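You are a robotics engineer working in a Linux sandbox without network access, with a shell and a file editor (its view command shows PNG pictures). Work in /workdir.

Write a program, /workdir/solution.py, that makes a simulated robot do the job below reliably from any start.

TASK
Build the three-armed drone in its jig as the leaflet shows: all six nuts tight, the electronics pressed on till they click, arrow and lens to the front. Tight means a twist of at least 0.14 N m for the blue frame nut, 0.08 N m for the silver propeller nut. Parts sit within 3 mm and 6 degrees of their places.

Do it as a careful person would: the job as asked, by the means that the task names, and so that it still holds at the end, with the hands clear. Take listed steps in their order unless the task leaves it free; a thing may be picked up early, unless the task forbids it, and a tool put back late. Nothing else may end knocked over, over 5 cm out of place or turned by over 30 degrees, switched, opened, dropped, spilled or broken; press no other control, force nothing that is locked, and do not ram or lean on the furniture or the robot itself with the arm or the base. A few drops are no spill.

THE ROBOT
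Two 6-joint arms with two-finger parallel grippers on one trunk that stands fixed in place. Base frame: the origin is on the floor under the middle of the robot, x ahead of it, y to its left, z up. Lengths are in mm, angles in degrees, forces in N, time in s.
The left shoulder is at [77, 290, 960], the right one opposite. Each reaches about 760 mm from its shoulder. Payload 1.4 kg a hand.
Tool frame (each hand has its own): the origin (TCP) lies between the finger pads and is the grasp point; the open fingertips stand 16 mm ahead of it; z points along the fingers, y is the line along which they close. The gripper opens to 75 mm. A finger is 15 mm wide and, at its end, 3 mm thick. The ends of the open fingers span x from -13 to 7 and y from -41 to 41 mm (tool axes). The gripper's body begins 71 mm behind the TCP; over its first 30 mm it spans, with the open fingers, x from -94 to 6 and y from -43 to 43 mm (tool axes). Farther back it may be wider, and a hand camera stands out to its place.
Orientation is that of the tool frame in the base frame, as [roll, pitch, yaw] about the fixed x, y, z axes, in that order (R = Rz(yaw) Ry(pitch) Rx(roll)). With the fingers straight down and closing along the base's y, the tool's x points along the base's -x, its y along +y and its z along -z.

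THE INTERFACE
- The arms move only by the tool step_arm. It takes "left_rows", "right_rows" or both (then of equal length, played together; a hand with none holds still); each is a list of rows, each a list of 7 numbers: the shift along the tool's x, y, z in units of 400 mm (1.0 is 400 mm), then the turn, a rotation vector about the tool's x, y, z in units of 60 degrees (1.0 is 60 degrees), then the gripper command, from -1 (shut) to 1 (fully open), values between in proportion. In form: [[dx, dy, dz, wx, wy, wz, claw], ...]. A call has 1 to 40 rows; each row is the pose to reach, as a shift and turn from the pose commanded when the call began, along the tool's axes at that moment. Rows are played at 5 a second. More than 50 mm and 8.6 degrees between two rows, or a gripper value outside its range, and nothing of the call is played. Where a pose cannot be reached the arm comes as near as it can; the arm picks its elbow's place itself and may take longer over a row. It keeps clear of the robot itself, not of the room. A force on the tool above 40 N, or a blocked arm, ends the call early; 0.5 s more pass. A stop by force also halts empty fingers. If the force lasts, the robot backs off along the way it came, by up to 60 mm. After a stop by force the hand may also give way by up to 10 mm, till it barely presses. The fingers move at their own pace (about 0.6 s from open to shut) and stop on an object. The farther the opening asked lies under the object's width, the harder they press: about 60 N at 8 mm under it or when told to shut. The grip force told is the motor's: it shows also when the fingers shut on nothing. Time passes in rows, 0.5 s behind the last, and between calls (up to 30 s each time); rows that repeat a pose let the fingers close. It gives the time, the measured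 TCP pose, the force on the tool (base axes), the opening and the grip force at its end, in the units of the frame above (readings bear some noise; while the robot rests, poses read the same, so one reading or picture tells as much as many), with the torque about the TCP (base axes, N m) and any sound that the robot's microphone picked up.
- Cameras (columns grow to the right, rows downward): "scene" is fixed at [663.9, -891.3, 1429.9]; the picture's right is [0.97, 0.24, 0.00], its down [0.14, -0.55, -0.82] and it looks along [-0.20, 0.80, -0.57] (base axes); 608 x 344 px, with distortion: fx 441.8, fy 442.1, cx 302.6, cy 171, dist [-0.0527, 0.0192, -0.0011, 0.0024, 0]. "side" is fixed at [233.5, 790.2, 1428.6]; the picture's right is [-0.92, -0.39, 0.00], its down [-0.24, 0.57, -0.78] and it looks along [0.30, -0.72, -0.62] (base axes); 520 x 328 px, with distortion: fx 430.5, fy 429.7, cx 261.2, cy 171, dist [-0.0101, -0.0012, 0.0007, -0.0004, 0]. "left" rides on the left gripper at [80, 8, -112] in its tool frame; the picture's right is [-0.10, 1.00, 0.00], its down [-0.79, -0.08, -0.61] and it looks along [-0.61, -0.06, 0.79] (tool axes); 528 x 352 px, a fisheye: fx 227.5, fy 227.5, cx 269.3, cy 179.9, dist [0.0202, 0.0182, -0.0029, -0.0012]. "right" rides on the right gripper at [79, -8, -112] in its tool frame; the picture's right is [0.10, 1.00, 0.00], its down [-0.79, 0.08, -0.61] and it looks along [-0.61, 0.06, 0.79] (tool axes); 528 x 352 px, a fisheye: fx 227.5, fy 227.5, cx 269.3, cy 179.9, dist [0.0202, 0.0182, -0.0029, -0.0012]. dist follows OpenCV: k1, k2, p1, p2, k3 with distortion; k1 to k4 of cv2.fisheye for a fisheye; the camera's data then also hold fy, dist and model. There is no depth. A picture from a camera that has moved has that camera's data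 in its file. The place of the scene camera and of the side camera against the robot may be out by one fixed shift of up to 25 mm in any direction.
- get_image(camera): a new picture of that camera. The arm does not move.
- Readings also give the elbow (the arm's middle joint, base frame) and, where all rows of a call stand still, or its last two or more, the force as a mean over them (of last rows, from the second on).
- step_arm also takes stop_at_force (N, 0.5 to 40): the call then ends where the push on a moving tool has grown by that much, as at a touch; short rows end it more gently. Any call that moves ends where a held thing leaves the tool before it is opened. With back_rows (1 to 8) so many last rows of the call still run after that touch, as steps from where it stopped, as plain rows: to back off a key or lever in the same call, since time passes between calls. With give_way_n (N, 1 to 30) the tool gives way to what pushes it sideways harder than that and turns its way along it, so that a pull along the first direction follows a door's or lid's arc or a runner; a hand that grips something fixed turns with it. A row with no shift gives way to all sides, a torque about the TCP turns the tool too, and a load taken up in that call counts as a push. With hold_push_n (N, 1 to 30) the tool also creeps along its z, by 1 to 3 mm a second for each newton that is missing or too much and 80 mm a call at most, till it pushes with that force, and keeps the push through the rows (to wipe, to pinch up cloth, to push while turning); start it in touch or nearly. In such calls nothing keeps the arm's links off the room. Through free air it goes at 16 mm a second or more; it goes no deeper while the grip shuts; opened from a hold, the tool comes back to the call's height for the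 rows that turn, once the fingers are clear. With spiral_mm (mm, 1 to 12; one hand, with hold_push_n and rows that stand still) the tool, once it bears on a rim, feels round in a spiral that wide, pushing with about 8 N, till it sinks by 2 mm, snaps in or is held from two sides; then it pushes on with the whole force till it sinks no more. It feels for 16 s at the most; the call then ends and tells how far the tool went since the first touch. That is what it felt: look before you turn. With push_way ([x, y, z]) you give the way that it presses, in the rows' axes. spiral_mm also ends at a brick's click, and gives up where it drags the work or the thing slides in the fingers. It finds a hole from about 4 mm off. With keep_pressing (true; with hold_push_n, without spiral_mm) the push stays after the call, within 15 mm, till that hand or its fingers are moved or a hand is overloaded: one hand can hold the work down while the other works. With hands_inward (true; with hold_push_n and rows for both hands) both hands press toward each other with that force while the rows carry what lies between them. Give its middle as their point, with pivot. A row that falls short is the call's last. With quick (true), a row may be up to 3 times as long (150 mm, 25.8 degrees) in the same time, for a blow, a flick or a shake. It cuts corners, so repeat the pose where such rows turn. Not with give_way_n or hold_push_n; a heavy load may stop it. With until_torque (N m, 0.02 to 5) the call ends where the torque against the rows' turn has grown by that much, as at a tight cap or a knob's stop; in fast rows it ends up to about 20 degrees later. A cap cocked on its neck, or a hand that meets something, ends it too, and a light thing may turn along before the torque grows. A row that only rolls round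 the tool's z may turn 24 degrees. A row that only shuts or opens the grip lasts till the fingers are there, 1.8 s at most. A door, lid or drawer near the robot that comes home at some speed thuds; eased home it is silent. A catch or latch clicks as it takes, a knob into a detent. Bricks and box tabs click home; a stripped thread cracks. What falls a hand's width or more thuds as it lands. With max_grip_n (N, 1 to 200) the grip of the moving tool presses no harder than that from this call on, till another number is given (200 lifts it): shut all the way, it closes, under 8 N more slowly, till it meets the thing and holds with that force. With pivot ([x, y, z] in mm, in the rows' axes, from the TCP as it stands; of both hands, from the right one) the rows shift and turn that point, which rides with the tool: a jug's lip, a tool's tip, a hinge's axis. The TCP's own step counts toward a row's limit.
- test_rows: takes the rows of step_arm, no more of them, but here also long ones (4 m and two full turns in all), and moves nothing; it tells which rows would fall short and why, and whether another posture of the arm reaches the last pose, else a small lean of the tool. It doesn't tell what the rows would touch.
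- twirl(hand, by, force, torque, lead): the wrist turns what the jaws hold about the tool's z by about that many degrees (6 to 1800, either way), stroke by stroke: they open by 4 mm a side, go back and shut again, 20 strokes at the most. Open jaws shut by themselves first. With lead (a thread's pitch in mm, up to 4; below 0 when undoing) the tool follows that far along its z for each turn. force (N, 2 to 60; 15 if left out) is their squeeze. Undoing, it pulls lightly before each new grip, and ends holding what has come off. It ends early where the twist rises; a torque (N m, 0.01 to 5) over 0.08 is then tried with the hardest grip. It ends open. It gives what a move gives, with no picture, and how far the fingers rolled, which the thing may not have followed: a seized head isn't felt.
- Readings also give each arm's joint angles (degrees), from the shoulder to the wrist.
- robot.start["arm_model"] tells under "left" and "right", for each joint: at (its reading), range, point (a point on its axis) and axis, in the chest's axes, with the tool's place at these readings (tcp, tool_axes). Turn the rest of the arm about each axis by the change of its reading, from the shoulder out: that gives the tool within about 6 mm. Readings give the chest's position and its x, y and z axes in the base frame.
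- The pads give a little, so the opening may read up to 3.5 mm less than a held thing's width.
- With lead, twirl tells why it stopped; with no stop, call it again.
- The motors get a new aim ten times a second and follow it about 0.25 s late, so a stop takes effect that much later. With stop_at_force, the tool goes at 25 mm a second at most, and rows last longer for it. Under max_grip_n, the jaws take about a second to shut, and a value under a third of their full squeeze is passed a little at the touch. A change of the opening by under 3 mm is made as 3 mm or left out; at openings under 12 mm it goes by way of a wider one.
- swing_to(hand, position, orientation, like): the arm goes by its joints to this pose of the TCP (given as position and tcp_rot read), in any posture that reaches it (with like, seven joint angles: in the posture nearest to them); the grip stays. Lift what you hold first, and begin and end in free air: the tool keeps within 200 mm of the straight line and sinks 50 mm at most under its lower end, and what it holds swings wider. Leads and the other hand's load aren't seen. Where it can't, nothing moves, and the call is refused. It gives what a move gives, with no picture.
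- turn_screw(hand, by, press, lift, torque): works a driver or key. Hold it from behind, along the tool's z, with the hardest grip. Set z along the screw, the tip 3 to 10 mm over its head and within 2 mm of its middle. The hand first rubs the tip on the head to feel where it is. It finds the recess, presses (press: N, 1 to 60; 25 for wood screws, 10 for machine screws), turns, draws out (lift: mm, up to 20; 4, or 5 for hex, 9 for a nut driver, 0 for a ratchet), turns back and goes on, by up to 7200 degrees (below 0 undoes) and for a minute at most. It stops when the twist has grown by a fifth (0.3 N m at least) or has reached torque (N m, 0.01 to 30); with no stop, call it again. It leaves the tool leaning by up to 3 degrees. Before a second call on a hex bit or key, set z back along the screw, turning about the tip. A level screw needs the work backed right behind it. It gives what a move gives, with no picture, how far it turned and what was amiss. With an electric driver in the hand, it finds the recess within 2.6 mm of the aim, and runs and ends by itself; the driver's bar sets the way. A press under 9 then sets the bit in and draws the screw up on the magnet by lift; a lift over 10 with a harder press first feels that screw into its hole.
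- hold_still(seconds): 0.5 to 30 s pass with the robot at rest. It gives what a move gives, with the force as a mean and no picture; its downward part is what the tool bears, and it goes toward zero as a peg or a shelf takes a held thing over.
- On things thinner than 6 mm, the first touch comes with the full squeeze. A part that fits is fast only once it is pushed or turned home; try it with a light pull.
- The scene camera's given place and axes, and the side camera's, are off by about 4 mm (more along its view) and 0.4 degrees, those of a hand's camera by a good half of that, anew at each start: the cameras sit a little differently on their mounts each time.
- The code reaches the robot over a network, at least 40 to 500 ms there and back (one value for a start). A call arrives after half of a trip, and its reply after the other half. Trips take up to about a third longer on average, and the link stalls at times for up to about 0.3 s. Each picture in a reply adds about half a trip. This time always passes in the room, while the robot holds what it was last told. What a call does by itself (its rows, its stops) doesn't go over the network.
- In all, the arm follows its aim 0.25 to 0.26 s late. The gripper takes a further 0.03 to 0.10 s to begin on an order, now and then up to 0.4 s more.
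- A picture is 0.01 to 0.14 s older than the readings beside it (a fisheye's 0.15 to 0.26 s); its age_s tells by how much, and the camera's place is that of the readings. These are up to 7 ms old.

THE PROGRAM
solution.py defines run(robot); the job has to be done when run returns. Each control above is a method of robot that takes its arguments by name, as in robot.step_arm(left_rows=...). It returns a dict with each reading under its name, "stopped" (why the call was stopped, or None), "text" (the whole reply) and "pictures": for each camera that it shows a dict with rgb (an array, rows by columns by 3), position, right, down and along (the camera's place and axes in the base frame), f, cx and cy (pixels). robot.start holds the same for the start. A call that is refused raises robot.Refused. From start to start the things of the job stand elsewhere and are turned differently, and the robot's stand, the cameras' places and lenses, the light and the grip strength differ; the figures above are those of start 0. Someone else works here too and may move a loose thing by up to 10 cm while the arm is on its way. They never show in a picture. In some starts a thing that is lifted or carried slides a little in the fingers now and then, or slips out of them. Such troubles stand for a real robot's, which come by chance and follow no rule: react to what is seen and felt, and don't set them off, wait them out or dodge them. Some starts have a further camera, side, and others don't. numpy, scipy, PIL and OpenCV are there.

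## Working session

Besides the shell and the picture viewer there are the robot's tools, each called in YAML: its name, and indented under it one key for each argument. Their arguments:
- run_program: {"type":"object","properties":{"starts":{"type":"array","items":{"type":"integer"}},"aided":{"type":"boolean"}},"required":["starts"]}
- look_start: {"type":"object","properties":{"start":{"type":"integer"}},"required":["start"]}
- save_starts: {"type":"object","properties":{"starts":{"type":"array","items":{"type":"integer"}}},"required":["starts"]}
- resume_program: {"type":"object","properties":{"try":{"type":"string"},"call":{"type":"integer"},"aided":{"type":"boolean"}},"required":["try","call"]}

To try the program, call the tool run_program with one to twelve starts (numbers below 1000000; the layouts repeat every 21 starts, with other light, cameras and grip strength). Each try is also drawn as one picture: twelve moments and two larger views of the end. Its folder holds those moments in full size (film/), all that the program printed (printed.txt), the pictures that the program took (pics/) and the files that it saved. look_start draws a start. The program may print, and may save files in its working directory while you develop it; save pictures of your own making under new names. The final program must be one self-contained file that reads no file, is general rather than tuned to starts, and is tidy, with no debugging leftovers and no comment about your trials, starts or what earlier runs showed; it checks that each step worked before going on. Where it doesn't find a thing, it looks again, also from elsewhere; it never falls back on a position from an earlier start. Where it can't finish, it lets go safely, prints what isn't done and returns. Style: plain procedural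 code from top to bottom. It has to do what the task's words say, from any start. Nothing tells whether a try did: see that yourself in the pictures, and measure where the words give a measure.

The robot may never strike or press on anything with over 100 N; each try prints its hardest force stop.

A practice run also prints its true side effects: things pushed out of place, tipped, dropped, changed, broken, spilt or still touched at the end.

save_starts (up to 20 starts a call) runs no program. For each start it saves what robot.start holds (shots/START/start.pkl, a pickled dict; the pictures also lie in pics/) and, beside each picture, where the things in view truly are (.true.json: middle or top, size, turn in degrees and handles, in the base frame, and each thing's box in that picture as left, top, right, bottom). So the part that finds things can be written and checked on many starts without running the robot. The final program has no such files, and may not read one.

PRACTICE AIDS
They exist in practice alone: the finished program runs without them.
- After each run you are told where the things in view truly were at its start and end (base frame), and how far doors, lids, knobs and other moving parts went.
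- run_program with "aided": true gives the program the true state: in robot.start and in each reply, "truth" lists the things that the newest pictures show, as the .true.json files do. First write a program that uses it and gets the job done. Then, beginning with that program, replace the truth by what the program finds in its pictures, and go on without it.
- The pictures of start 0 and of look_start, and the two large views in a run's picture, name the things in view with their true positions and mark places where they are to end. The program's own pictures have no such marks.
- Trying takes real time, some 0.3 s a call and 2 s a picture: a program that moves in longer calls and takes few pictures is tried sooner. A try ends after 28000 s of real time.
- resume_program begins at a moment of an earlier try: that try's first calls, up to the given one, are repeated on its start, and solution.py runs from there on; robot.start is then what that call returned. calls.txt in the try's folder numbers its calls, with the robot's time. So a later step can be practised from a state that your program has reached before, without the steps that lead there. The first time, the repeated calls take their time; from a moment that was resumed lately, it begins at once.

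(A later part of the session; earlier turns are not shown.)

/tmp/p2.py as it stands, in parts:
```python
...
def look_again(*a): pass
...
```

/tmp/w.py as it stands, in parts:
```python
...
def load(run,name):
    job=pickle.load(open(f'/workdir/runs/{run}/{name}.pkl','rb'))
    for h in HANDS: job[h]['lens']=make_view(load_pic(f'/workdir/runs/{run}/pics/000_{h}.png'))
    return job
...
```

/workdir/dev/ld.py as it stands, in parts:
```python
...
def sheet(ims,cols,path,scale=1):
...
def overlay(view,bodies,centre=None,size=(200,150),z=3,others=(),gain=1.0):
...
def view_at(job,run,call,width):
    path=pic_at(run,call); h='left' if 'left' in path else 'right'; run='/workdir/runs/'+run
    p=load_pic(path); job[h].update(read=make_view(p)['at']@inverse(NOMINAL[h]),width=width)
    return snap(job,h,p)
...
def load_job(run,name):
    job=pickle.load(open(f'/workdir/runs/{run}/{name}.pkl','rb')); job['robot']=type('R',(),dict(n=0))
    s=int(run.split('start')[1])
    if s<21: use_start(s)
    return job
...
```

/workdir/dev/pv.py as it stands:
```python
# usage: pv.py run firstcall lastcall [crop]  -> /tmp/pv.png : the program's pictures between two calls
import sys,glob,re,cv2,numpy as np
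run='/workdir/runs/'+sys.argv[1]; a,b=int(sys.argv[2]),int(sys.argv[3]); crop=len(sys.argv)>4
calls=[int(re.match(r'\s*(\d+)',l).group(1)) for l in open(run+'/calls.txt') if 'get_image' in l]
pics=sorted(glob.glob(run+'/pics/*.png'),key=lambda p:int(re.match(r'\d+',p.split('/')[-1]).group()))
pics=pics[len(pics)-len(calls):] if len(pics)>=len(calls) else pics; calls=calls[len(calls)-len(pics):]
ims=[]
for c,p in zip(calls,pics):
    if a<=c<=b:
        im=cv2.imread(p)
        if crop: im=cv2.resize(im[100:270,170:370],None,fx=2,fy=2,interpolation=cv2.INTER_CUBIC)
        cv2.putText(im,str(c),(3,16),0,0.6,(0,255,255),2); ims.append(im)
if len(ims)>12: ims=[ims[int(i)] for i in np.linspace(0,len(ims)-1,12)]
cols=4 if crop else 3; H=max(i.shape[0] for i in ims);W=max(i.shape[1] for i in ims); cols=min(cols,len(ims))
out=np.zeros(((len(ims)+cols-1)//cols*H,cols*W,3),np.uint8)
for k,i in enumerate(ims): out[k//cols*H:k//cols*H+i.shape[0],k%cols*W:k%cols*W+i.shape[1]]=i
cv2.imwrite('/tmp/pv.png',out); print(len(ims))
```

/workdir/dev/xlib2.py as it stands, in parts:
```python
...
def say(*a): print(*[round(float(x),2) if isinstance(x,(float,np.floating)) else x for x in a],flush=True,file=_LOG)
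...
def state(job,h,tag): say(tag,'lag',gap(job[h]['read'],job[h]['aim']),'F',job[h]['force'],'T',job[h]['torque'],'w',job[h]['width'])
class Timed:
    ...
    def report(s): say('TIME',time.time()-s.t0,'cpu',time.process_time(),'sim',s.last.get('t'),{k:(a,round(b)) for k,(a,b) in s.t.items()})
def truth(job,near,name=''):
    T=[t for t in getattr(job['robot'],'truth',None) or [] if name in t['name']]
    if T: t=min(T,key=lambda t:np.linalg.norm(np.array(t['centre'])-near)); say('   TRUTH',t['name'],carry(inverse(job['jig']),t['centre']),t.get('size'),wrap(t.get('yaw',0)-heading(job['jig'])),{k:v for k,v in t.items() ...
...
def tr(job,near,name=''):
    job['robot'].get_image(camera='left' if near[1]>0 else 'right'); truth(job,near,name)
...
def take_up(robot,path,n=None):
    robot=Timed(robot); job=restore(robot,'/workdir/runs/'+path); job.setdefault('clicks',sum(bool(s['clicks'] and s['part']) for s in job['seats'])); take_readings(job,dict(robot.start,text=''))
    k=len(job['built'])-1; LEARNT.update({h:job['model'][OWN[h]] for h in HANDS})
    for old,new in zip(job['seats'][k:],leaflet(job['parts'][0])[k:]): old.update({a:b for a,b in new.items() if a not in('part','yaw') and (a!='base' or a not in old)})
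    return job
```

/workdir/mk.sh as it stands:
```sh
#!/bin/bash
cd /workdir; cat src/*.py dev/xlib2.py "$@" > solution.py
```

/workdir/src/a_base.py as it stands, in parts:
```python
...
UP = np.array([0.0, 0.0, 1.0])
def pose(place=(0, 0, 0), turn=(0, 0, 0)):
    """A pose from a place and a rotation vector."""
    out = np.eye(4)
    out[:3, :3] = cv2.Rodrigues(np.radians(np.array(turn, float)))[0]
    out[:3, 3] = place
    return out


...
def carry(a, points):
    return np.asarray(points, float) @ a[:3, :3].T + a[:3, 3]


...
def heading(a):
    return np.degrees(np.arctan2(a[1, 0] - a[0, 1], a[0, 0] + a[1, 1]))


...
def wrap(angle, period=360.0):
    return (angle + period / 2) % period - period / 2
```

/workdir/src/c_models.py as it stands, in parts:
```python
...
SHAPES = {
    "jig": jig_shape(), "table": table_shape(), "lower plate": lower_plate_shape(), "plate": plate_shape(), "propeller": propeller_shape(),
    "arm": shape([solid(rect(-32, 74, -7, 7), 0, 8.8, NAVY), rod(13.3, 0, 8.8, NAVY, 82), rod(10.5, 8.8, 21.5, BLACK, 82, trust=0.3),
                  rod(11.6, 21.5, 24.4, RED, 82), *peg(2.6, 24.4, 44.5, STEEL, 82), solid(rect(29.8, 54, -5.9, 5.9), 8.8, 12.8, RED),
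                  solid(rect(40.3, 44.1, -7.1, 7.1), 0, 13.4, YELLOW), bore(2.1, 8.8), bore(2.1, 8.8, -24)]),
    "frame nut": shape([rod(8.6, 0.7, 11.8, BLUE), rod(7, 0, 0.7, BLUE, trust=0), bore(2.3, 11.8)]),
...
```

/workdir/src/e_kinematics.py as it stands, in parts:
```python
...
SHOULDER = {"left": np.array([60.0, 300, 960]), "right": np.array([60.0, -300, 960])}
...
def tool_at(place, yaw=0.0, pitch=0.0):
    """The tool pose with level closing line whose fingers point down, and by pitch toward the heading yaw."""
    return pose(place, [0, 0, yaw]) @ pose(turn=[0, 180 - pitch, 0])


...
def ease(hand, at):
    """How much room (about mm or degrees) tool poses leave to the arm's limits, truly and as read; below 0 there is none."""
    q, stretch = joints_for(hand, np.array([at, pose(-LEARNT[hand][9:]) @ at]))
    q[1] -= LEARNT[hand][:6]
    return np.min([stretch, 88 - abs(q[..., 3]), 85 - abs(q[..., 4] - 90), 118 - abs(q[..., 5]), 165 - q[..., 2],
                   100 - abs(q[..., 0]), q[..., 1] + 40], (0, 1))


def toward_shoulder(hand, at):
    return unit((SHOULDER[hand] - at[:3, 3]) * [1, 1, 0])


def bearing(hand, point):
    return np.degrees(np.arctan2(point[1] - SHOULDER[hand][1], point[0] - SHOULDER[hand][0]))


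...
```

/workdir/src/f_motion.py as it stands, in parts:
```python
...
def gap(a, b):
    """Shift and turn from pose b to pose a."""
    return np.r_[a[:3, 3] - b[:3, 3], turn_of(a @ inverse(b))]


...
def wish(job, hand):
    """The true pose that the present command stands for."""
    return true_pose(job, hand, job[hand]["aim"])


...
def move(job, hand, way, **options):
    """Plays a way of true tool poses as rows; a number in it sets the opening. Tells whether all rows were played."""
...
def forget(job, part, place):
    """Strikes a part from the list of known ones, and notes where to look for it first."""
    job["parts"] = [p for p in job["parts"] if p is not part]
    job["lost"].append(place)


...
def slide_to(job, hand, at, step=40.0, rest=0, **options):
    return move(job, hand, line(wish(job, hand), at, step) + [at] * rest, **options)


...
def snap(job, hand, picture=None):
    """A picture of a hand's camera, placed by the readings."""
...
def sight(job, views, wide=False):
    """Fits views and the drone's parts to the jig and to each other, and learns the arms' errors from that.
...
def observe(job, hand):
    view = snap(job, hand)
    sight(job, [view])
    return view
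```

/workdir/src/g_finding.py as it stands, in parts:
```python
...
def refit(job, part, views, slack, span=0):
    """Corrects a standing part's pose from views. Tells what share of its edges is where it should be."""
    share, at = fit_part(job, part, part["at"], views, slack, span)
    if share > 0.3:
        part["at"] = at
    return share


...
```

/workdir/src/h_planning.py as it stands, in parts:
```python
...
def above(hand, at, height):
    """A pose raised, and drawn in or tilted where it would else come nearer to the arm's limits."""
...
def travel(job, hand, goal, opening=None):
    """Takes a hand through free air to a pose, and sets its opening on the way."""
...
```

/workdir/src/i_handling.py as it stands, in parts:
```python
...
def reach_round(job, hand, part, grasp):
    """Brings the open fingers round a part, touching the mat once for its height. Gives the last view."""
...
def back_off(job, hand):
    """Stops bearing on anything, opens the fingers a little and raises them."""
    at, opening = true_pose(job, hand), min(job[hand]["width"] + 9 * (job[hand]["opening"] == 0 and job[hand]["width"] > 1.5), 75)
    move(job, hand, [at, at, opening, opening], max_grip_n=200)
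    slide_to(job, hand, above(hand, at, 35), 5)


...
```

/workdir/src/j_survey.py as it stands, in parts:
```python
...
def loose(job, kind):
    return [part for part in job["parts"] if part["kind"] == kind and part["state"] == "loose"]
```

View /tmp/pv.png

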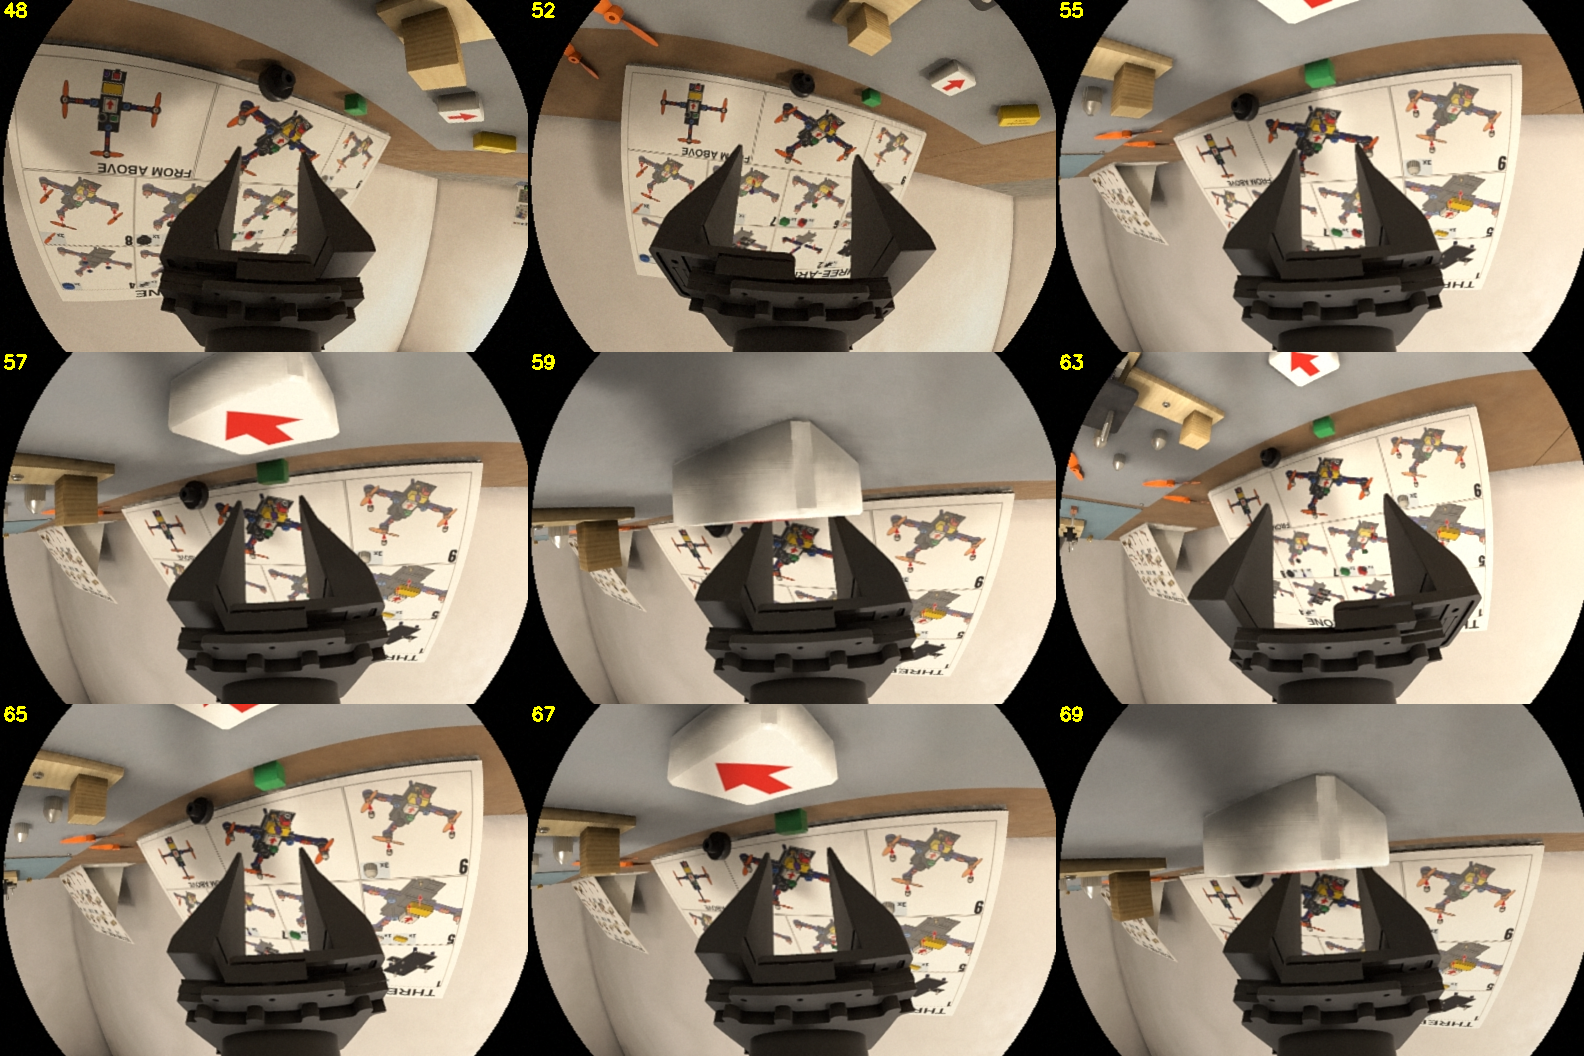

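```bash
cd /workdir && python dev/pv.py 037_start13 47 72; sed -n '/SETBACK the controller/,/HARD frame/p' runs/037_start13/log.txt | grep -v "sight\|stops so far: [0-9]'\]" | cut -c1-150 | head -30; grep "HEARD 5[4-7]" runs/037_start13/log.txt | cut -c1-250; cat src/d_vision.py | sed -n '/^def adjust/,$p'
```

```text
9
SETBACK the controller slipped out of the fingers 56
     no controller 0.16 0.43 [820.15  75.45 741.74] -158.81 0.18
     no controller 0.15 0.38 [801.34 -28.25 742.09] 117.58 0.05
     no controller 0.16 0.15 [ 823.22 -148.78  742.  ] 180.0 0.0
     no controller 0.13 0.6 [716.59 -33.7  742.13] -147.85 0.83
     no controller 0.15 0.3 [ 781.22 -192.78  742.  ] 180.0 0.0
     no controller 0.13 0.2 [823.22  73.22 742.  ] 0.0 0.0
     no controller 0.14 0.58 [716.53 -33.73 742.2 ] -147.84 0.82
     no controller 0.14 0.27 [ 781.22 -192.78  742.  ] -15.0 0.0
     no controller 0.12 0.19 [ 823.22 -136.78  742.  ] -0.0 0.0
     no controller 0.16 0.59 [716.24 -32.14 741.77] 123.19 0.82
     no controller 0.14 0.56 [716.53 -33.29 742.1 ] -57.91 0.75
HARD frame nut -inf 4.46 [384.41 -92.79]
HEARD 55 118.8 ['stopped in row 6 (right hand): the held thing left the tool; the commanded pose is now the measured one']
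def adjust(views, things, others, reaches, worth=1.0):
    """Sets the freedoms of views (view, chain) and things (shape, pose, chain) so that the edges lie on the pictures.

    Gives for each view and thing the share of edges that do, and their number.
    """
    ways = list({id(way): way for entry in (*things, *views) for way in entry[-1]}.values())
    stiff, usual = block_diag(*[way["stiff"] for way in ways]), np.concatenate([way["usual"] for way in ways])
    shares, counts, normal_matrix = np.zeros(len(views) * len(things)), np.zeros(len(views) * len(things)), stiff
    for reach in reaches:
        placed, found = [(form, motion(chain) @ at) for form, at, chain in things], []
        for v, (view, own) in enumerate(views):
            view = dict(view, at=motion(own) @ view["at"], near=[(form, motion(own) @ at) for form, at in view["near"]])
            for k, (form, at) in enumerate(placed):
                edges = outline(view, form, at, placed[:k] + placed[k + 1:] + list(others))
                if len(edges["edge"]) > 3:
                    points = carry(at, edges["local"])
                    rate = edge_rates(view, points, edges["normal"])
                    rates = [np.c_[rate, np.radians(np.cross(points - way["pivot"] - way["x"][:3], rate))]
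                             * (any(way is w for w in things[k][2]) - any(way is w for w in own)) for way in ways]
                    found.append((np.hstack(rates), *find_edges(tint_image(view, form["faint"]), edges, reach), edges["trust"],
                                  np.full(len(rate), v * len(things) + k), np.full(len(rate), 0.9 + 0.4 * form["faint"])))
        if found:
            rates, gaps, clear, trust, owner, near = map(np.concatenate, zip(*found))
            x, step = np.concatenate([way["x"] for way in ways]), np.zeros(len(usual))
            for scale in np.geomspace(0.6 * reach, max(0.15 * reach, 0.35), 6):
                weight = worth * clear * trust / (1 + ((gaps - rates @ step) / scale) ** 2) ** 2 / max(0.5, scale) ** 2
                normal_matrix = (rates.T * weight) @ rates + stiff
                step = np.linalg.solve(normal_matrix, (rates.T * weight) @ gaps - stiff @ (x - usual))
            for way, value in zip(ways, (x + step).reshape(-1, 6)):
                way["x"] = value
            counts = np.bincount(owner, trust, len(counts))
            good = trust * np.minimum(2 * clear, 1) * (np.abs(gaps - rates @ step) < near)
            shares = np.bincount(owner, good, len(counts)) / (counts + 1e-9)
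    cov = np.linalg.inv(normal_matrix)
    for k, way in enumerate(ways):
        way["cov"] = cov[6 * k:6 * k + 6, 6 * k:6 * k + 6]
    return shares.reshape(len(views), -1), counts.reshape(len(views), -1)


def fit(views, form, at, slack, others=(), reaches=(4, 2.5, 1.5), pivot=None, prior=None, axes=np.eye(3)):
    """The pose near a prior one at which a shape's edges lie on the views, and the share that do."""
    prior = at if prior is None else prior
    way, moved = freedom(prior[:3, 3] if pivot is None else pivot, slack, axes), at @ inverse(prior)
    way["x"] = np.r_[carry(moved, way["pivot"]) - way["pivot"], turn_of(moved)]
    shares, counts = adjust([(view, []) for view in views], [(form, prior, [way])], others, reaches)
    return motion([way]) @ prior, np.sum(shares * counts) / (counts.sum() + 1e-9)


def slide(view, form, at, span, others=(), rolls=(0,)):
    """The shape's pose after the turn about the camera that best lays its outline on the picture."""
    eye, best = view["at"][:3, 3], (-1, at)
    edges = outline(view, form, at, others, most=450)
    if len(edges["edge"]) < 8:
        return at
    stride = 1.0 if span < 12 else 2.0
    soft = cv2.GaussianBlur(tint_image(view, form["faint"]), (0, 0), 0.6 * stride)
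    points = carry(at, edges["local"])
    centre = points.mean(0)
    sight = unit(centre - eye)
    side = unit(np.cross(sight, view["at"][:3, 1]))
    basis = np.array([side, np.cross(sight, side)]) * np.degrees(1 / view["f"][0])
    flow = np.stack([project(view, carry(about(eye, turn=b), points)) - edges["pixels"] for b in basis], 1)
    line = np.arange(-span, span + 0.1, stride)
    grid = np.stack(np.meshgrid(line, line), -1).reshape(-1, 2)
    for roll in rolls:
        rolled = about(eye, turn=sight * roll)
        spots = project(view, carry(rolled, points))[:, None] + grid @ flow
        a, b = (sample(soft, spots + s * stride * edges["normal"][:, None]) for s in (-0.8, 0.8))
        score = edges["trust"] @ np.tanh(edge_strength(b - a, (a[..., 0] + b[..., 0]) / 2, edges) / 30)
        score *= 1 - 0.12 * np.sum(grid ** 2, 1) / span ** 2
        if score.max() > best[0]:
            best = (score.max(), about(eye, turn=grid[score.argmax()] @ basis) @ rolled @ at)
    return best[1]
```

View /tmp/pv.png

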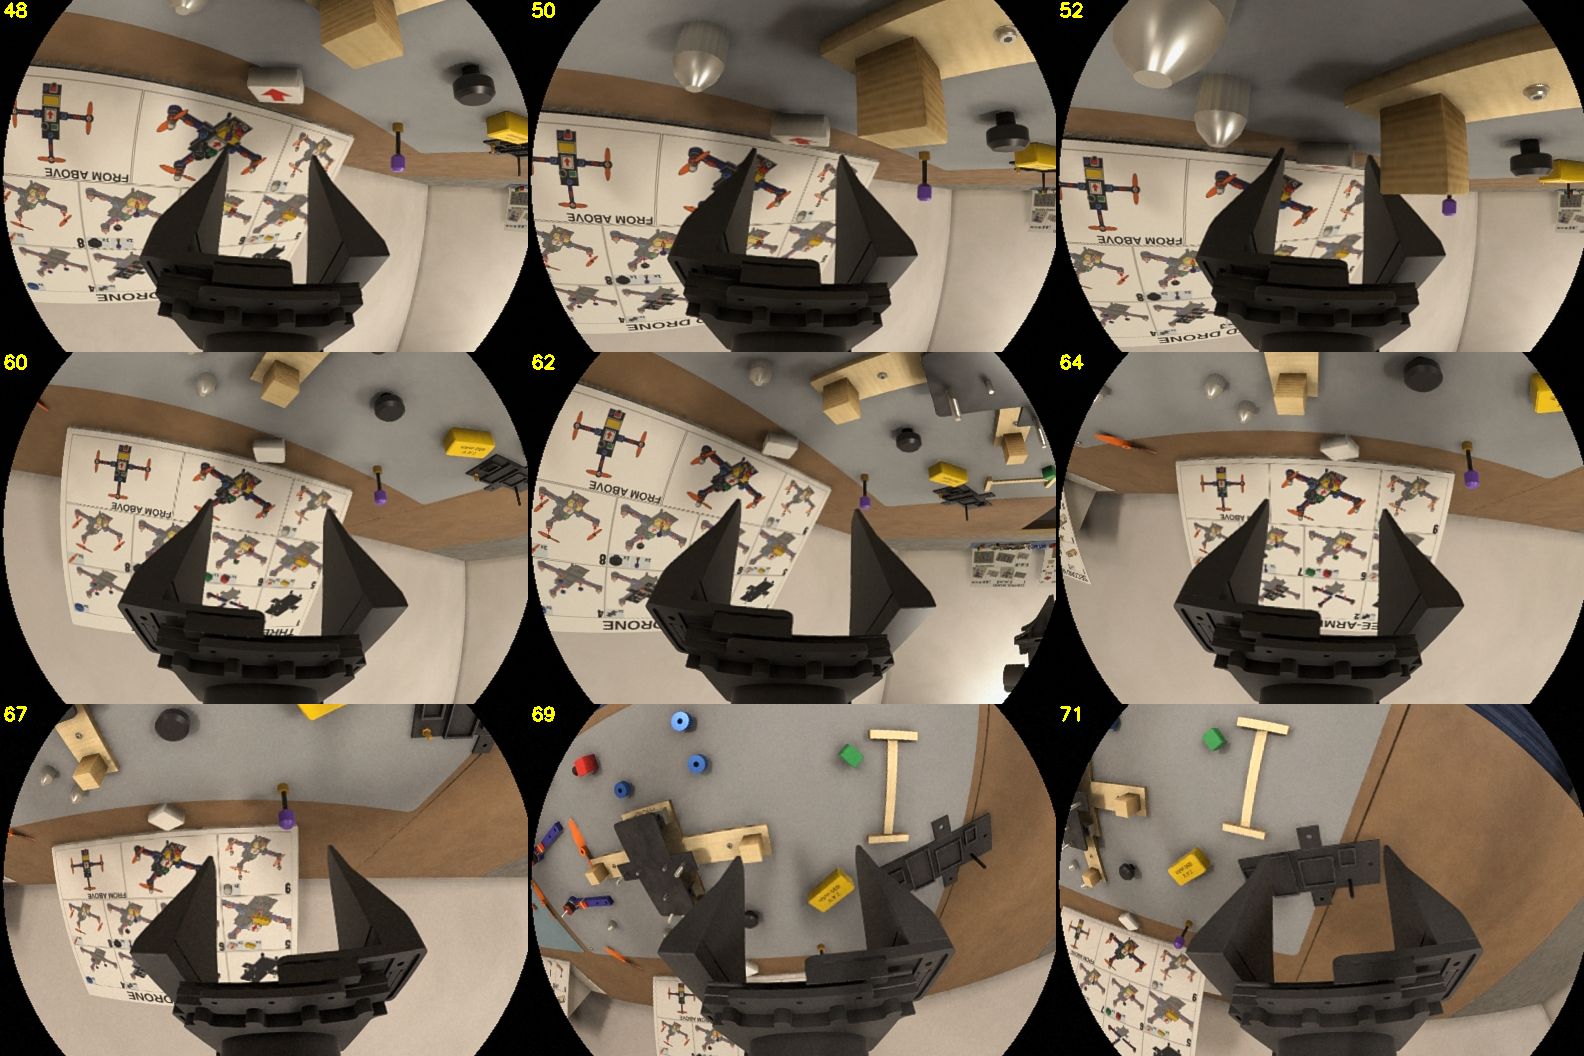

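```bash
cd /workdir && sed -n 50,57p runs/037_start13/calls.txt | cut -c1-200; grep -l "left the tool" runs/*/log.txt runs/*/printed.txt 2>/dev/null; echo picks; grep -c "^  width" runs/0[23]*/log.txt | awk -F: '{s+=$2} END {print s}'; grep -c "^  width" runs/0[23]*/log.txt | awk -F: '$2>3' | tr '\n' ' '; ls runs/037_start13/film; sed -n 85,95p src/c_models.py; sed -n 1,6p src/c_models.py; cat src/b_solids.py | head -60
```

```text
50 109.7 s get_image
51 112.3 s step_arm
52 112.5 s get_image
53 114.4 s step_arm
54 116.1 s step_arm
55 118.8 s step_arm
56 119.6 s swing_to
57 121.1 s step_arm
runs/024_start1/log.txt
runs/029_start1/log.txt
runs/029_start2/log.txt
runs/029_start9/log.txt
runs/037_start13/log.txt
runs/013_start0/printed.txt
picks
154
runs/024_start0/log.txt:6 runs/024_start1/log.txt:9 runs/024_start4/log.txt:9 runs/027_start0/log.txt:7 runs/027_start1/log.txt:5 runs/027_start4/log.txt:5 runs/027_start9/log.txt:8 runs/029_start0/log.txt:9 runs/029_start1/log.txt:7 runs/029_start2/log.txt:10 runs/029_start4/log.txt:6 runs/029_start9/log.txt:8 runs/030_start0/log.txt:6 runs/033_start0/log.txt:15 runs/037_start13/log.txt:4 runs/037_start17/log.txt:6 runs/037_start18/log.txt:7 runs/037_start4/log.txt:4 runs/037_start5/log.txt:4 00_0s.png
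01_24s.png
02_53s.png
03_74s.png
04_92s.png
05_126s.png
06_155s.png
07_192s.png
08_228s.png
09_274s.png
10_343s.png
11_386s.png
}


def finger_shape(opening):
    """The two fingers as the cameras show them, and the gripper's body, in the tool's axes."""
    solids = [solid(rect(-94, 14, -62, 62), -130, -62, (62, 62, 62), trust=0)]
    for side in (1, -1):
        tip, waist, root = (rect(x, 6.8, *sorted((side * (opening / 2 + a), side * (opening / 2 + b))))
                            for x, a, b in ((-4.3, 0, 2.1), (-25.3, 0, 6.9), (-66, 3.1, 29)))
        solids += [solid(waist, -12.8, 13.9, (62, 62, 62), tip), solid(root, -62, -12.8, (62, 62, 62), waist, trust=0.3)]
    return shape(solids)
# ---------------------------------------------------------------- the kit (drone axes: x to the tail, z up)

MAT, WOOD, CARBON, STEEL, SILVER = (128, 128, 128), (205, 178, 125), (58, 58, 60), (160, 160, 160), (160, 152, 138)
BLUE, NAVY, RED, YELLOW, WHITE = (35, 95, 180), (45, 42, 110), (195, 40, 35), (215, 180, 30), (215, 215, 215)
GREEN, PURPLE, BRASS, BLACK, ORANGE = (35, 125, 60), (120, 70, 180), (160, 110, 35), (25, 25, 27), (230, 105, 35)
MAT_TOP, MAT_MIDDLE, MAT_HALF = 742.0, np.array([21.5, 7]), np.array([197.5, 367])

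# ---------------------------------------------------------------- shapes, made of convex solids

def rect(x0, x1, y0, y1):
    return np.array([[x0, y0], [x1, y0], [x1, y1], [x0, y1]], float)


def disc(radius, x=0.0, y=0.0, corners=16):
    a = np.arange(corners) * 2 * np.pi / corners
    radius *= 2 / (1 + np.cos(np.pi / corners)) if corners > 8 else 1
    return np.c_[x + radius * np.cos(a), y + radius * np.sin(a)]


def solid(outline, z0, z1, colour, top=None, at=None, trust=1.0):
    """A prism or frustum over a convex outline; trust is how much its edges count in a fit."""
    n = len(outline)
    top = outline if top is None else top
    v = np.r_[np.c_[outline, np.full(n, z0)], np.c_[top, np.full(n, z1)]]
    v = v if at is None else carry(at, v)
    i = np.arange(n)
    j = (i + 1) % n
    cap = np.cross(v[1] - v[0], v[2] - v[1])
    normals = unit(np.r_[np.cross(v[j + n] - v[i], v[i + n] - v[j]), [-cap, cap]])
    offsets = np.sum(normals * v[np.r_[i, 0, n]], 1)
    edges = np.r_[np.c_[i, j, i, np.full(n, n)], np.c_[i + n, j + n, i, np.full(n, n + 1)], np.c_[j, j + n, i, j]]
    middle = (v.min(0) + v.max(0)) / 2
    return dict(v=v, normals=normals, offsets=offsets, edges=edges, colour=np.array(colour, float), trust=trust,
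                middle=middle, radius=np.linalg.norm(v - middle, axis=1).max())


def rod(radius, z0, z1, colour, x=0.0, y=0.0, top=None, **more):
    return solid(disc(radius, x, y), z0, z1, colour, None if top is None else disc(top, x, y), **more)


def shape(solids, faint=False):
    """Solids with their edges packed into arrays."""
    return dict(solids=solids, faint=faint,
                a=np.concatenate([s["v"][s["edges"][:, 0]] for s in solids]),
                b=np.concatenate([s["v"][s["edges"][:, 1]] for s in solids]),
                n1=np.concatenate([s["normals"][s["edges"][:, 2]] for s in solids]),
                n2=np.concatenate([s["normals"][s["edges"][:, 3]] for s in solids]),
                owner=np.concatenate([np.full(len(s["edges"]), k) for k, s in enumerate(solids)]),
                middle=np.array([s["middle"] for s in solids]), radius=np.array([s["radius"] for s in solids]),
                colour=np.array([s["colour"] for s in solids]), trust=np.array([s["trust"] for s in solids]))


def merged(bodies):
    """One shape, in base axes, of (shape, pose) bodies."""
    solids = []
    for form, at in bodies:
        for s in form["solids"]:
            normals = s["normals"] @ at[:3, :3].T
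            solids.append(dict(s, v=carry(at, s["v"]), middle=carry(at, s["middle"]), normals=normals,
                               offsets=s["offsets"] + normals @ at[:3, 3]))
    return shape(solids)


def cast(bodies, eye, rays):
    """What each ray meets first among (shape, pose) bodies: distance, body, solid, normal and colour."""
    far = np.full(len(rays), np.inf)
```

```bash
cd /workdir && for f in runs/024_start1 runs/029_start1 runs/029_start2 runs/029_start9; do echo == $f; grep -v "sight\|stops so far: [0-9]'\]" $f/log.txt | grep -B4 -A2 "left the tool" | cut -c1-190 | head -16; grep -h "^take\|left the tool" $f/log.txt | grep -B1 "left the tool" | cut -c1-70; done
```

```text
== runs/024_start1
  stroke 8 w 15.9 T [0.12 0.07 0.04] F [ 2.1 -2.3  0. ] [ 0.77  0.95 -1.04  0.04 -0.2   0.3 ]
  stroke 9 w 16.3 T [-0.04  0.13  0.05] F [ 3.1 -2.5  1.6] [ 0.88  0.46 -1.93  0.25 -0.11  0.48]
  stroke 10 w 16.3 T [0.04 0.1  0.02] F [ 1.7 -0.2  1. ] [ 1.37  1.64 -0.43  0.19 -0.19  0.58]
  stroke 11 w 16.3 T [0.14 0.12 0.1 ] F [ 2.1 -2.9  0. ] [ 1.45 -0.05 -1.87 -0.16 -0.18  0.91]
HEARD 257 545.3 ['stopped in row 8 (left hand): the held thing left the tool; the commanded pose is now the measured one']
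  stroke 12 w 0.0 T [-0.02 -0.03  0.  ] F [-0.5 -0.3  0.1] [  5.63 -11.53  -0.68  -2.78  -0.14  65.1 ]
SETBACK the frame nut is not between the fingers 257
take frame nut left (0, 0, 0, 7.5) 0.9 [-2.24 -3.11  0.09  0.05 -0.36 
HEARD 257 545.3 ['stopped in row 8 (left hand): the held thing left th
== runs/029_start1
  stroke 2400 25 w 16.6 T [-0.03  0.04  0.06] F [-0.9  0.5 -0.2] [ 0.77 -2.94 -1.67 -0.63 -0.07  1.27]
  stroke 2410 27 w 15.5 T [0.01 0.06 0.07] F [ 1.1 -0.9  0.1] [ 1.18 -4.33 -1.48 -0.52 -0.16  1.21]
HEARD 263 502.8 ['stopped in row 2 (left hand): the torque grew by the amount asked; the commanded pose is now the measured one']
  stroke 2415 28 w 15.9 T [-0.04  0.04 -0.08] F [0.1 0.3 0.2] [ 1.1  -7.11 -2.07 -0.88 -0.3  -0.36]
HEARD 264 504.7 ['stopped in row 2 (left hand): the held thing left the tool; the commanded pose is now the measured one']
  stroke 2425 30 w 0.0 T [ 0.01  0.02 -0.03] F [ 0.1  0.9 -0.6] [  1.66 -15.19  -1.86  -3.1   -0.39  -0.18]
SETBACK the frame nut does not get tight 264
--
  at nut [-1.2   2.35  2.87  0.74  0.14 -0.04]
HEARD 270 521.1 ['stopped in row 3 (left hand): the torque grew by the amount asked; the commanded pose is now the measured one']
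  stroke 5 1 w 15.9 T [ 0.09  0.1  -0.08] F [ 1.9 -1.6  0.3] [ 2.06  4.48  3.31  1.11 -0.57 -0.5 ]
  stroke 15 3 w 15.5 T [0.07 0.03 0.15] F [ 2.7 -0.3 -0.4] [ 2.    2.51  3.04  0.74 -0.42  1.72]
HEARD 272 523.4 ['stopped in row 2 (left hand): the held thing left the tool; the commanded pose is now the measured one']
  stroke 25 5 w 2.6 T [0.05 0.   0.03] F [-1.1  0.2  0.3] [ 7.19  5.65  2.7   1.34 -1.71  0.96]
SETBACK the frame nut does not get tight 272
--
take frame nut left (0, 0, 10, 5.5) 0.84 [-0.15  0.6   0.97 -0.06 -0.3
HEARD 264 504.7 ['stopped in row 2 (left hand): the held thing left th
HEARD 272 523.4 ['stopped in row 2 (left hand): the held thing left th
take frame nut right (0, 0, 0, 7.5) 0.82 [-0.26  0.27 -0.53  0.07 -0.0
HEARD 403 765.3 ['stopped in row 5 (right hand): the held thing left t
take frame nut left (0, 0, 28, 5.5) 0.8 [-0.88 -0.89  0.87 -0.03 -0.29
HEARD 553 1036.8 ['stopped in row 3 (left hand): the held thing left t
HEARD 569 1063.1 ['stopped in row 2 (left hand): the held thing left t
HEARD 584 1087.6 ['stopped in row 2 (left hand): the held thing left t
HEARD 597 1110.7 ['stopped in row 5 (left hand): the held thing left t
HEARD 613 1137.5 ['stopped in row 2 (left hand): the held thing left t
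== runs/029_start2
  stroke 2470 5 w 16.4 T [ 0.03 -0.03  0.06] F [-1.4  1.1 -0.2] [ 1.84  0.55  3.35 -0.26 -0.22  1.28]
  stroke 2480 7 w 15.7 T [ 0.03 -0.06  0.14] F [-1.  0.  2.] [ 2.89  0.02  3.59 -0.23 -0.63  1.42]
  stroke 2490 9 w 16.1 T [ 0.01 -0.01  0.2 ] F [-0.2 -0.2  0. ] [ 3.75 -1.28  3.73 -0.6  -0.47  2.45]
  stroke 2500 11 w 16.1 T [-0.09 -0.08  0.25] F [-5.1  1.6 -0.6] [ 3.3  -3.8   2.78 -0.52 -0.54  1.88]
HEARD 609 1117.9 ['stopped in row 2 (left hand): the held thing left the tool; the commanded pose is now the measured one']
  stroke 2510 13 w 0.0 T [ 0.01 -0.01  0.  ] F [ 1.  -0.6  0.4] [ 9.63 -9.22  6.39 -1.92 -2.22  0.41]
SETBACK the frame nut does not get tight 609
take frame nut left (0, 0, 28, 5.5) 0.79 [-0.63 -0.36  1.54 -0.08 -0.3
HEARD 609 1117.9 ['stopped in row 2 (left hand): the held thing left t
== runs/029_start9
  press 30 [ 0.63  1.82  0.51 -0.61 -0.86  0.67] [-1.   2.7  3.2]
HEARD 643 1179.3 ['stops so far: 29']
SETBACK the battery does not go onto its seat 643
HEARD 644 1181.7 ['stops so far: 29']
HEARD 645 1187.1 ['stops so far: 29', 'stopped in row 24 (left hand): the held thing left the tool; the commanded pose is now the measured one']
SETBACK the battery slipped out of the fingers 645
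HEARD 646 1188.5 ['stops so far: 29']
take battery left (1, 0, 55, 4) 0.8 [-0.29  0.37 -2.07 -0.73  1.45 -0.
HEARD 645 1187.1 ['stops so far: 29', 'stopped in row 24 (left hand): 
```

```bash
cd /workdir && cat > /tmp/g1.py <<'E'
exec(open('/workdir/dev/ld.py').read())
run='037_start4'; job=load_job(run,'seat0_46')
v=view_at(job,run,48,40); print(sight(job,[v]))
p=[p for p in job['parts'] if p['kind']=='GPS'][0]; a=p['at'].copy()
im0=overlay(v,[(SHAPES['GPS'],p['at'])],p['at'][:3,3],(90,70),6,gain=1.8)
print(refit(job,p,[v],[6,6,1.5,1,1,5],14),gap(p['at'],a))
im1=overlay(v,[(SHAPES['GPS'],p['at'])],p['at'][:3,3],(90,70),6,gain=1.8)
run='037_start13'; job=load_job(run,'seat0_46'); v=view_at(job,run,50,54); sight(job,[v]); p=[p for p in job['parts'] if p['kind']=='GPS'][0]
print(refit(job,p,[v],[6,6,1.5,1,1,5],14))
im2=overlay(v,[(SHAPES['GPS'],p['at'])],p['at'][:3,3],(90,70),6,gain=2.5)
sheet([im0,im1,im2],3,'/tmp/o.png')
E
python /tmp/g1.py; grep -n '"GPS"' src/c_models.py; sed -n '/^def outline/,/^def adjust/p' src/d_vision.py
```

```text
    sight [0.9] [98.] [ 0.52  0.04  1.67 -0.09  0.23  0.08]
0.8985851798859933
0.3308814050690644 [-0.32 -1.32 -0.72  0.45 -0.02 -0.89]
    sight [0.8] [142.] [ 1.92  0.54  0.02  0.2  -0.06  0.26]
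0.8028787174428894
7:SYMMETRY = {"frame nut": 24, "battery": 2, "receiver": 2, "antenna": 24, "GPS": 24, "propeller": 2, "propeller nut": 24}
9:       "antenna": 1, "GPS": 1, "propeller nut": 3}
84:    "GPS": shape([rod(5.3, 0, 10, BLACK), rod(12.7, 10, 16, (35, 35, 35)), rod(12.7, 16, 19.5, (40, 40, 40), top=9.7)]),
def outline(view, form, at, others=(), spacing=2.0, most=900):
    """Points on the edges of a shape that the view should show, with the step in colour to expect across each."""
    eye = view["at"][:3, 3]
    to = carry(inverse(at), eye) - form["a"]
    f1, f2 = np.sum(form["n1"] * to, 1) > 0, np.sum(form["n2"] * to, 1) > 0
    crease = f1 & f2 & (np.sum(form["n1"] * form["n2"], 1) < 0.6)
    e = np.flatnonzero(((f1 != f2) | crease) & (form["trust"][form["owner"]] > 0))
    length = np.linalg.norm(form["b"][e] - form["a"][e], axis=1) / np.linalg.norm(to[e], axis=1) * view["f"][0]
    ends = np.cumsum(length)
    marks = np.arange(0.3, ends[-1], max(spacing, ends[-1] / most))
    k = np.searchsorted(ends, marks)
    e, share = e[k], 1 - (ends[k] - marks) / length[k]
    local = form["a"][e] + share[:, None] * (form["b"][e] - form["a"][e])
    points, along = carry(at, local), unit(form["b"][e] - form["a"][e]) @ at[:3, :3].T
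    pixels, far = project(view, points), np.linalg.norm(points - eye, axis=1)
    across = unit(np.cross(points - eye, along)) * (0.7 * far / view["f"][0])[:, None]
    tangent = unit(project(view, points + 0.1 * along) - pixels)
    normal = np.c_[-tangent[:, 1], tangent[:, 0]]
    normal *= np.sign(np.sum(normal * (project(view, points + across) - pixels), 1))[:, None]
    met = cast([(form, at), *view["near"], *others], eye, unit(np.r_[points - across, points + across] - eye))
    depth, body, part, facing, colour = [m.reshape((2, len(e)) + m.shape[1:]) for m in met]
    own = (body == 0) & (part == form["owner"][e])
    hidden = ~own & (depth < far - 2.5)
    plain = (np.abs(colour[0] - colour[1]).max(1) < 5) & (np.sum(facing[0] * facing[1], 1) > 0.8) & (body >= 0).all(0)
    plain |= form["faint"] & (body == 0).all(0)
    keep = own.any(0) & ~hidden.any(0) & ~plain & in_picture(view, pixels)
    found = dict(edge=e, local=local, pixels=pixels, normal=normal, trust=form["trust"][form["owner"][e]],
                 step=tints_of(colour[1], form["faint"]) - tints_of(colour[0], form["faint"]))
    return {name: values[keep] for name, values in found.items()}


def edge_strength(step, level, edges):
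    """How well steps in colour (points x ... x 3) answer the expected ones."""
    form = (len(step),) + (1,) * (step.ndim - 2)
    want = edges["step"].reshape(form + (3,))
    sure = np.clip((np.linalg.norm(want, axis=-1) - 15) / 35, 0, 0.9)
    agree = np.maximum(np.sum(step * unit(want), -1), 0)
    return (sure * agree + 0.7 * (1 - sure) * np.linalg.norm(step, axis=-1)) * 150 / (level + 50)


def find_edges(image, edges, reach):
    """For each outline point, how far along its normal the picture shows the edge, and how clearly."""
    t = np.arange(-reach - 1, reach + 1.01, 0.5)
    line = sample(image, edges["pixels"][:, None] + t[:, None] * edges["normal"][:, None])
    strength = edge_strength(line[:, 2:] - line[:, :-2], line[:, 1:-1, 0], edges)
    left, mid, right, t = strength[:, :-2], strength[:, 1:-1], strength[:, 2:], t[2:-2]
    peaks = np.where((mid >= left) & (mid > right), np.sqrt(mid) * np.exp(-0.5 * (t / (0.7 * reach)) ** 2), 0)
    i, k = np.arange(len(peaks)), peaks.argmax(1)
    left, mid, right = left[i, k], mid[i, k], right[i, k]
    fine = np.clip(0.25 * (right - left) / (2 * mid - left - right + 1e-6), -0.3, 0.3)
    return t[k] + fine, np.where(peaks[i, k] > 0, np.clip((mid - 2.5) / 9, 0, 1), 0)


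def edge_rates(view, points, normal):
    """How far edge points move along their normals in the picture for each mm of shift."""
    base = project(view, points)
    return np.stack([np.sum((project(view, points + 0.05 * d) - base) * normal, 1) / 0.05 for d in np.eye(3)], 1)


def freedom(pivot, slack, axes=np.eye(3), usual=np.zeros(6)):
    """A way in which things may move together: by about slack (three mm, three degrees, along axes) from a usual motion."""
    frame = np.kron(np.eye(2), axes)
    return dict(pivot=pivot, x=np.zeros(6), usual=usual, stiff=frame @ np.diag(np.maximum(slack, 1e-3) ** -2.0) @ frame.T)


def motion(chain):
    return functools.reduce(np.matmul, [about(way["pivot"], way["x"][:3], way["x"][3:]) for way in chain], np.eye(4))


def adjust(views, things, others, reaches, worth=1.0):
```

View /tmp/o.png

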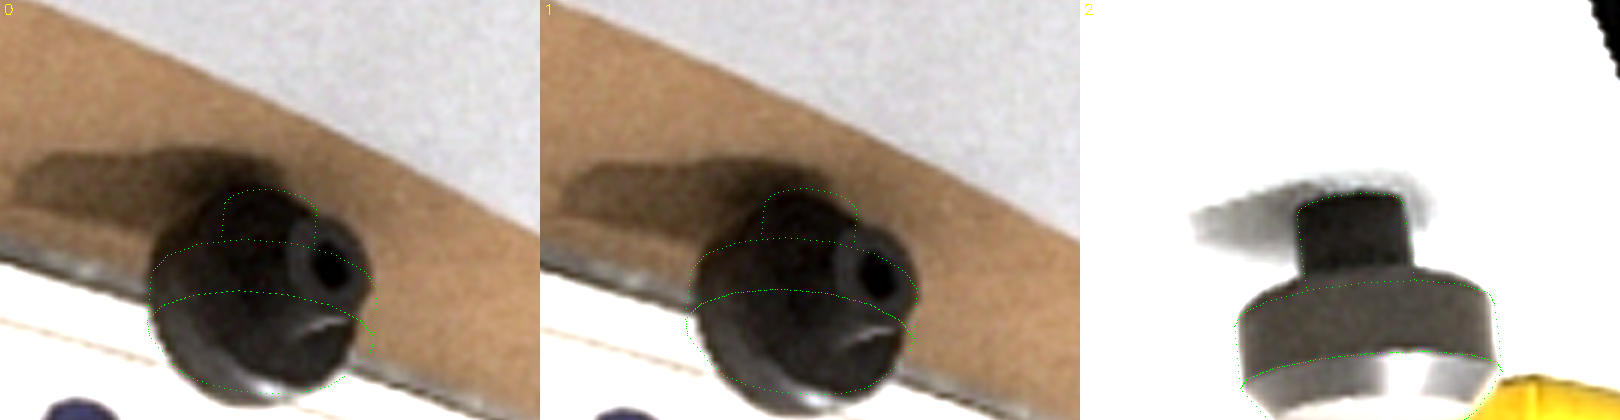

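```bash
cd /workdir && python - <<'E'
import glob,json
seen=set()
for f in glob.glob('shots/*/pics/*.true.json')+glob.glob('shots/*/*.true.json'):
    d=json.load(open(f)); d=d if isinstance(d,list) else d.get('things',d.get('truth',[]))
    for t in d:
        if t.get('tilt',0)>4: seen.add((int(f.split('/')[1]),t['name'],t['tilt']))
print(sorted(seen))
E
cat > dev/x27.py <<'E'
def run(robot):
    job=take_up(robot,'037_start9/seat0_60.pkl'); h='left'
    for x,force in ((27,4),(36,4),(43,4),(36,2),(27,10),(36,10)):
        p=max(loose(job,'propeller'),key=lambda p:p['at'][0,3])
        at=p['at'] if abs(wrap(heading(p['at'])-bearing(h,p['at'][:3,3])))<90 else p['at']@pose(turn=[0,0,180])
        p['at']=at
        r=np.linalg.norm((carry(at,[-x,0,0])-SHOULDER[h])[:2])
        for pitch in range(30,56,2):
            g=dict(tool=tool_at((-x,0,4),0,pitch)@pose([-1.2-3*np.sin(np.radians(pitch)),0,2.5-16]),width=16)
            if ease(h,at@g['tool'])>10 and pitch>=44: break
        say('TRIAL',x,force,pitch,at[:3,3],heading(at)-bearing(h,at[:3,3]))
        try:
            travel(job,h,above(h,at@g['tool'],45),30)
            refit(job,p,[observe(job,h)],[6,6,1.5,1,1,5],14); tr(job,p['at'][:3,3],'orange')
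            reach_round(job,h,p,g)
            move(job,h,[0,0],max_grip_n=force); state(job,h,'closed'); snap(job,h); truth(job,p['at'][:3,3],'orange')
            t=wish(job,h); slide_to(job,h,pose(12*toward_shoulder(h,t)+1*UP)@t,3,1); state(job,h,'dragged'); snap(job,h); truth(job,p['at'][:3,3],'orange')
            back_off(job,h)
        except Setback as e: say('SETBACK',e); back_off(job,h)
        forget(job,p,p['at'][:3,3]); look_again(job,lambda:False)
    job['robot'].report()
E
./mk.sh dev/x27.py
```

```text
[(1, 'orange propeller', 6), (3, 'orange propeller', 8), (3, 'upper frame plate', 6), (5, 'orange propeller', 7), (5, 'upper frame plate', 6), (7, 'orange propeller', 10), (7, 'orange propeller', 12), (9, 'orange propeller', 16), (10, 'orange propeller', 11), (10, 'upper frame plate', 5), (11, 'upper frame plate', 6), (13, 'orange propeller', 6), (14, 'orange propeller', 12), (14, 'upper frame plate', 5), (15, 'upper frame plate', 6), (16, 'upper frame plate', 7), (17, 'orange propeller', 12), (17, 'upper frame plate', 5), (19, 'upper frame plate', 5)]
```

resume_program:
  try: "037_start9"
  call: 60
  aided: true

```text
start 9: the program ran to its end; ended at 247 s after 88 calls; force stops 0; side effects: none; picture: runs/038_start9/film.png
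truly, at the start (base frame, mm): motor arm middle [330.0, -243.0, 764.0], turned -98.0 degrees; orange propeller middle [690.0, 20.0, 746.0], turned 77.0 degrees; motor arm middle [404.0, -283.0, 764.0], turned -97.0 degrees; orange propeller middle [422.0, -424.0, 746.0], turned -3.0 degrees; motor arm middle [475.0, -274.0, 764.0], turned -76.0 degrees; orange propeller middle [609.0, -264.0, 746.0], turned 44.0 degrees; upper frame plate middle [433.0, 240.0, 768.0], turned -90.0 degrees; blue frame nut middle [380.0, 116.0, 748.0], turned 117.0 degrees; blue frame nut middle [350.0, -22.0, 748.0], turned -71.0 degrees; blue frame nut middle [392.0, 57.0, 748.0], turned -102.0 degrees; silver propeller nut middle [552.0, -141.0, 751.0], turned 19.0 degrees; silver propeller nut middle [588.0, -169.0, 751.0], turned -75.0 degrees; silver propeller nut middle [620.0, -131.0, 751.0], turned -56.0 degrees; flight controller middle [602.0, 51.0, 749.0], turned -86.0 degrees; flight battery middle [717.0, 289.0, 750.0], turned 58.0 degrees; nose camera middle [532.0, 82.0, 752.0], turned -114.0 degrees
truly, at the end (base frame, mm): motor arm middle [330.0, -243.0, 764.0], turned -98.0 degrees; orange propeller middle [712.0, 41.0, 744.0], turned 132.0 degrees; motor arm middle [404.0, -283.0, 764.0], turned -97.0 degrees; orange propeller middle [422.0, -424.0, 746.0], turned -3.0 degrees; motor arm middle [475.0, -274.0, 764.0], turned -76.0 degrees; orange propeller middle [609.0, -264.0, 746.0], turned 44.0 degrees; upper frame plate middle [433.0, 240.0, 768.0], turned -90.0 degrees; blue frame nut middle [380.0, 116.0, 748.0], turned 117.0 degrees; blue frame nut middle [350.0, -22.0, 748.0], turned -71.0 degrees; blue frame nut middle [392.0, 57.0, 748.0],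 turned -102.0 degrees; silver propeller nut middle [552.0, -141.0, 751.0], turned 19.0 degrees; silver propeller nut middle [588.0, -169.0, 751.0], turned -75.0 degrees; silver propeller nut middle [620.0, -131.0, 751.0], turned -56.0 degrees; flight controller middle [602.0, 51.0, 749.0], turned -86.0 degrees; flight battery middle [717.0, 289.0, 750.0], turned 58.0 degrees; nose camera middle [532.0, 82.0, 752.0], turned -114.0 degrees
```

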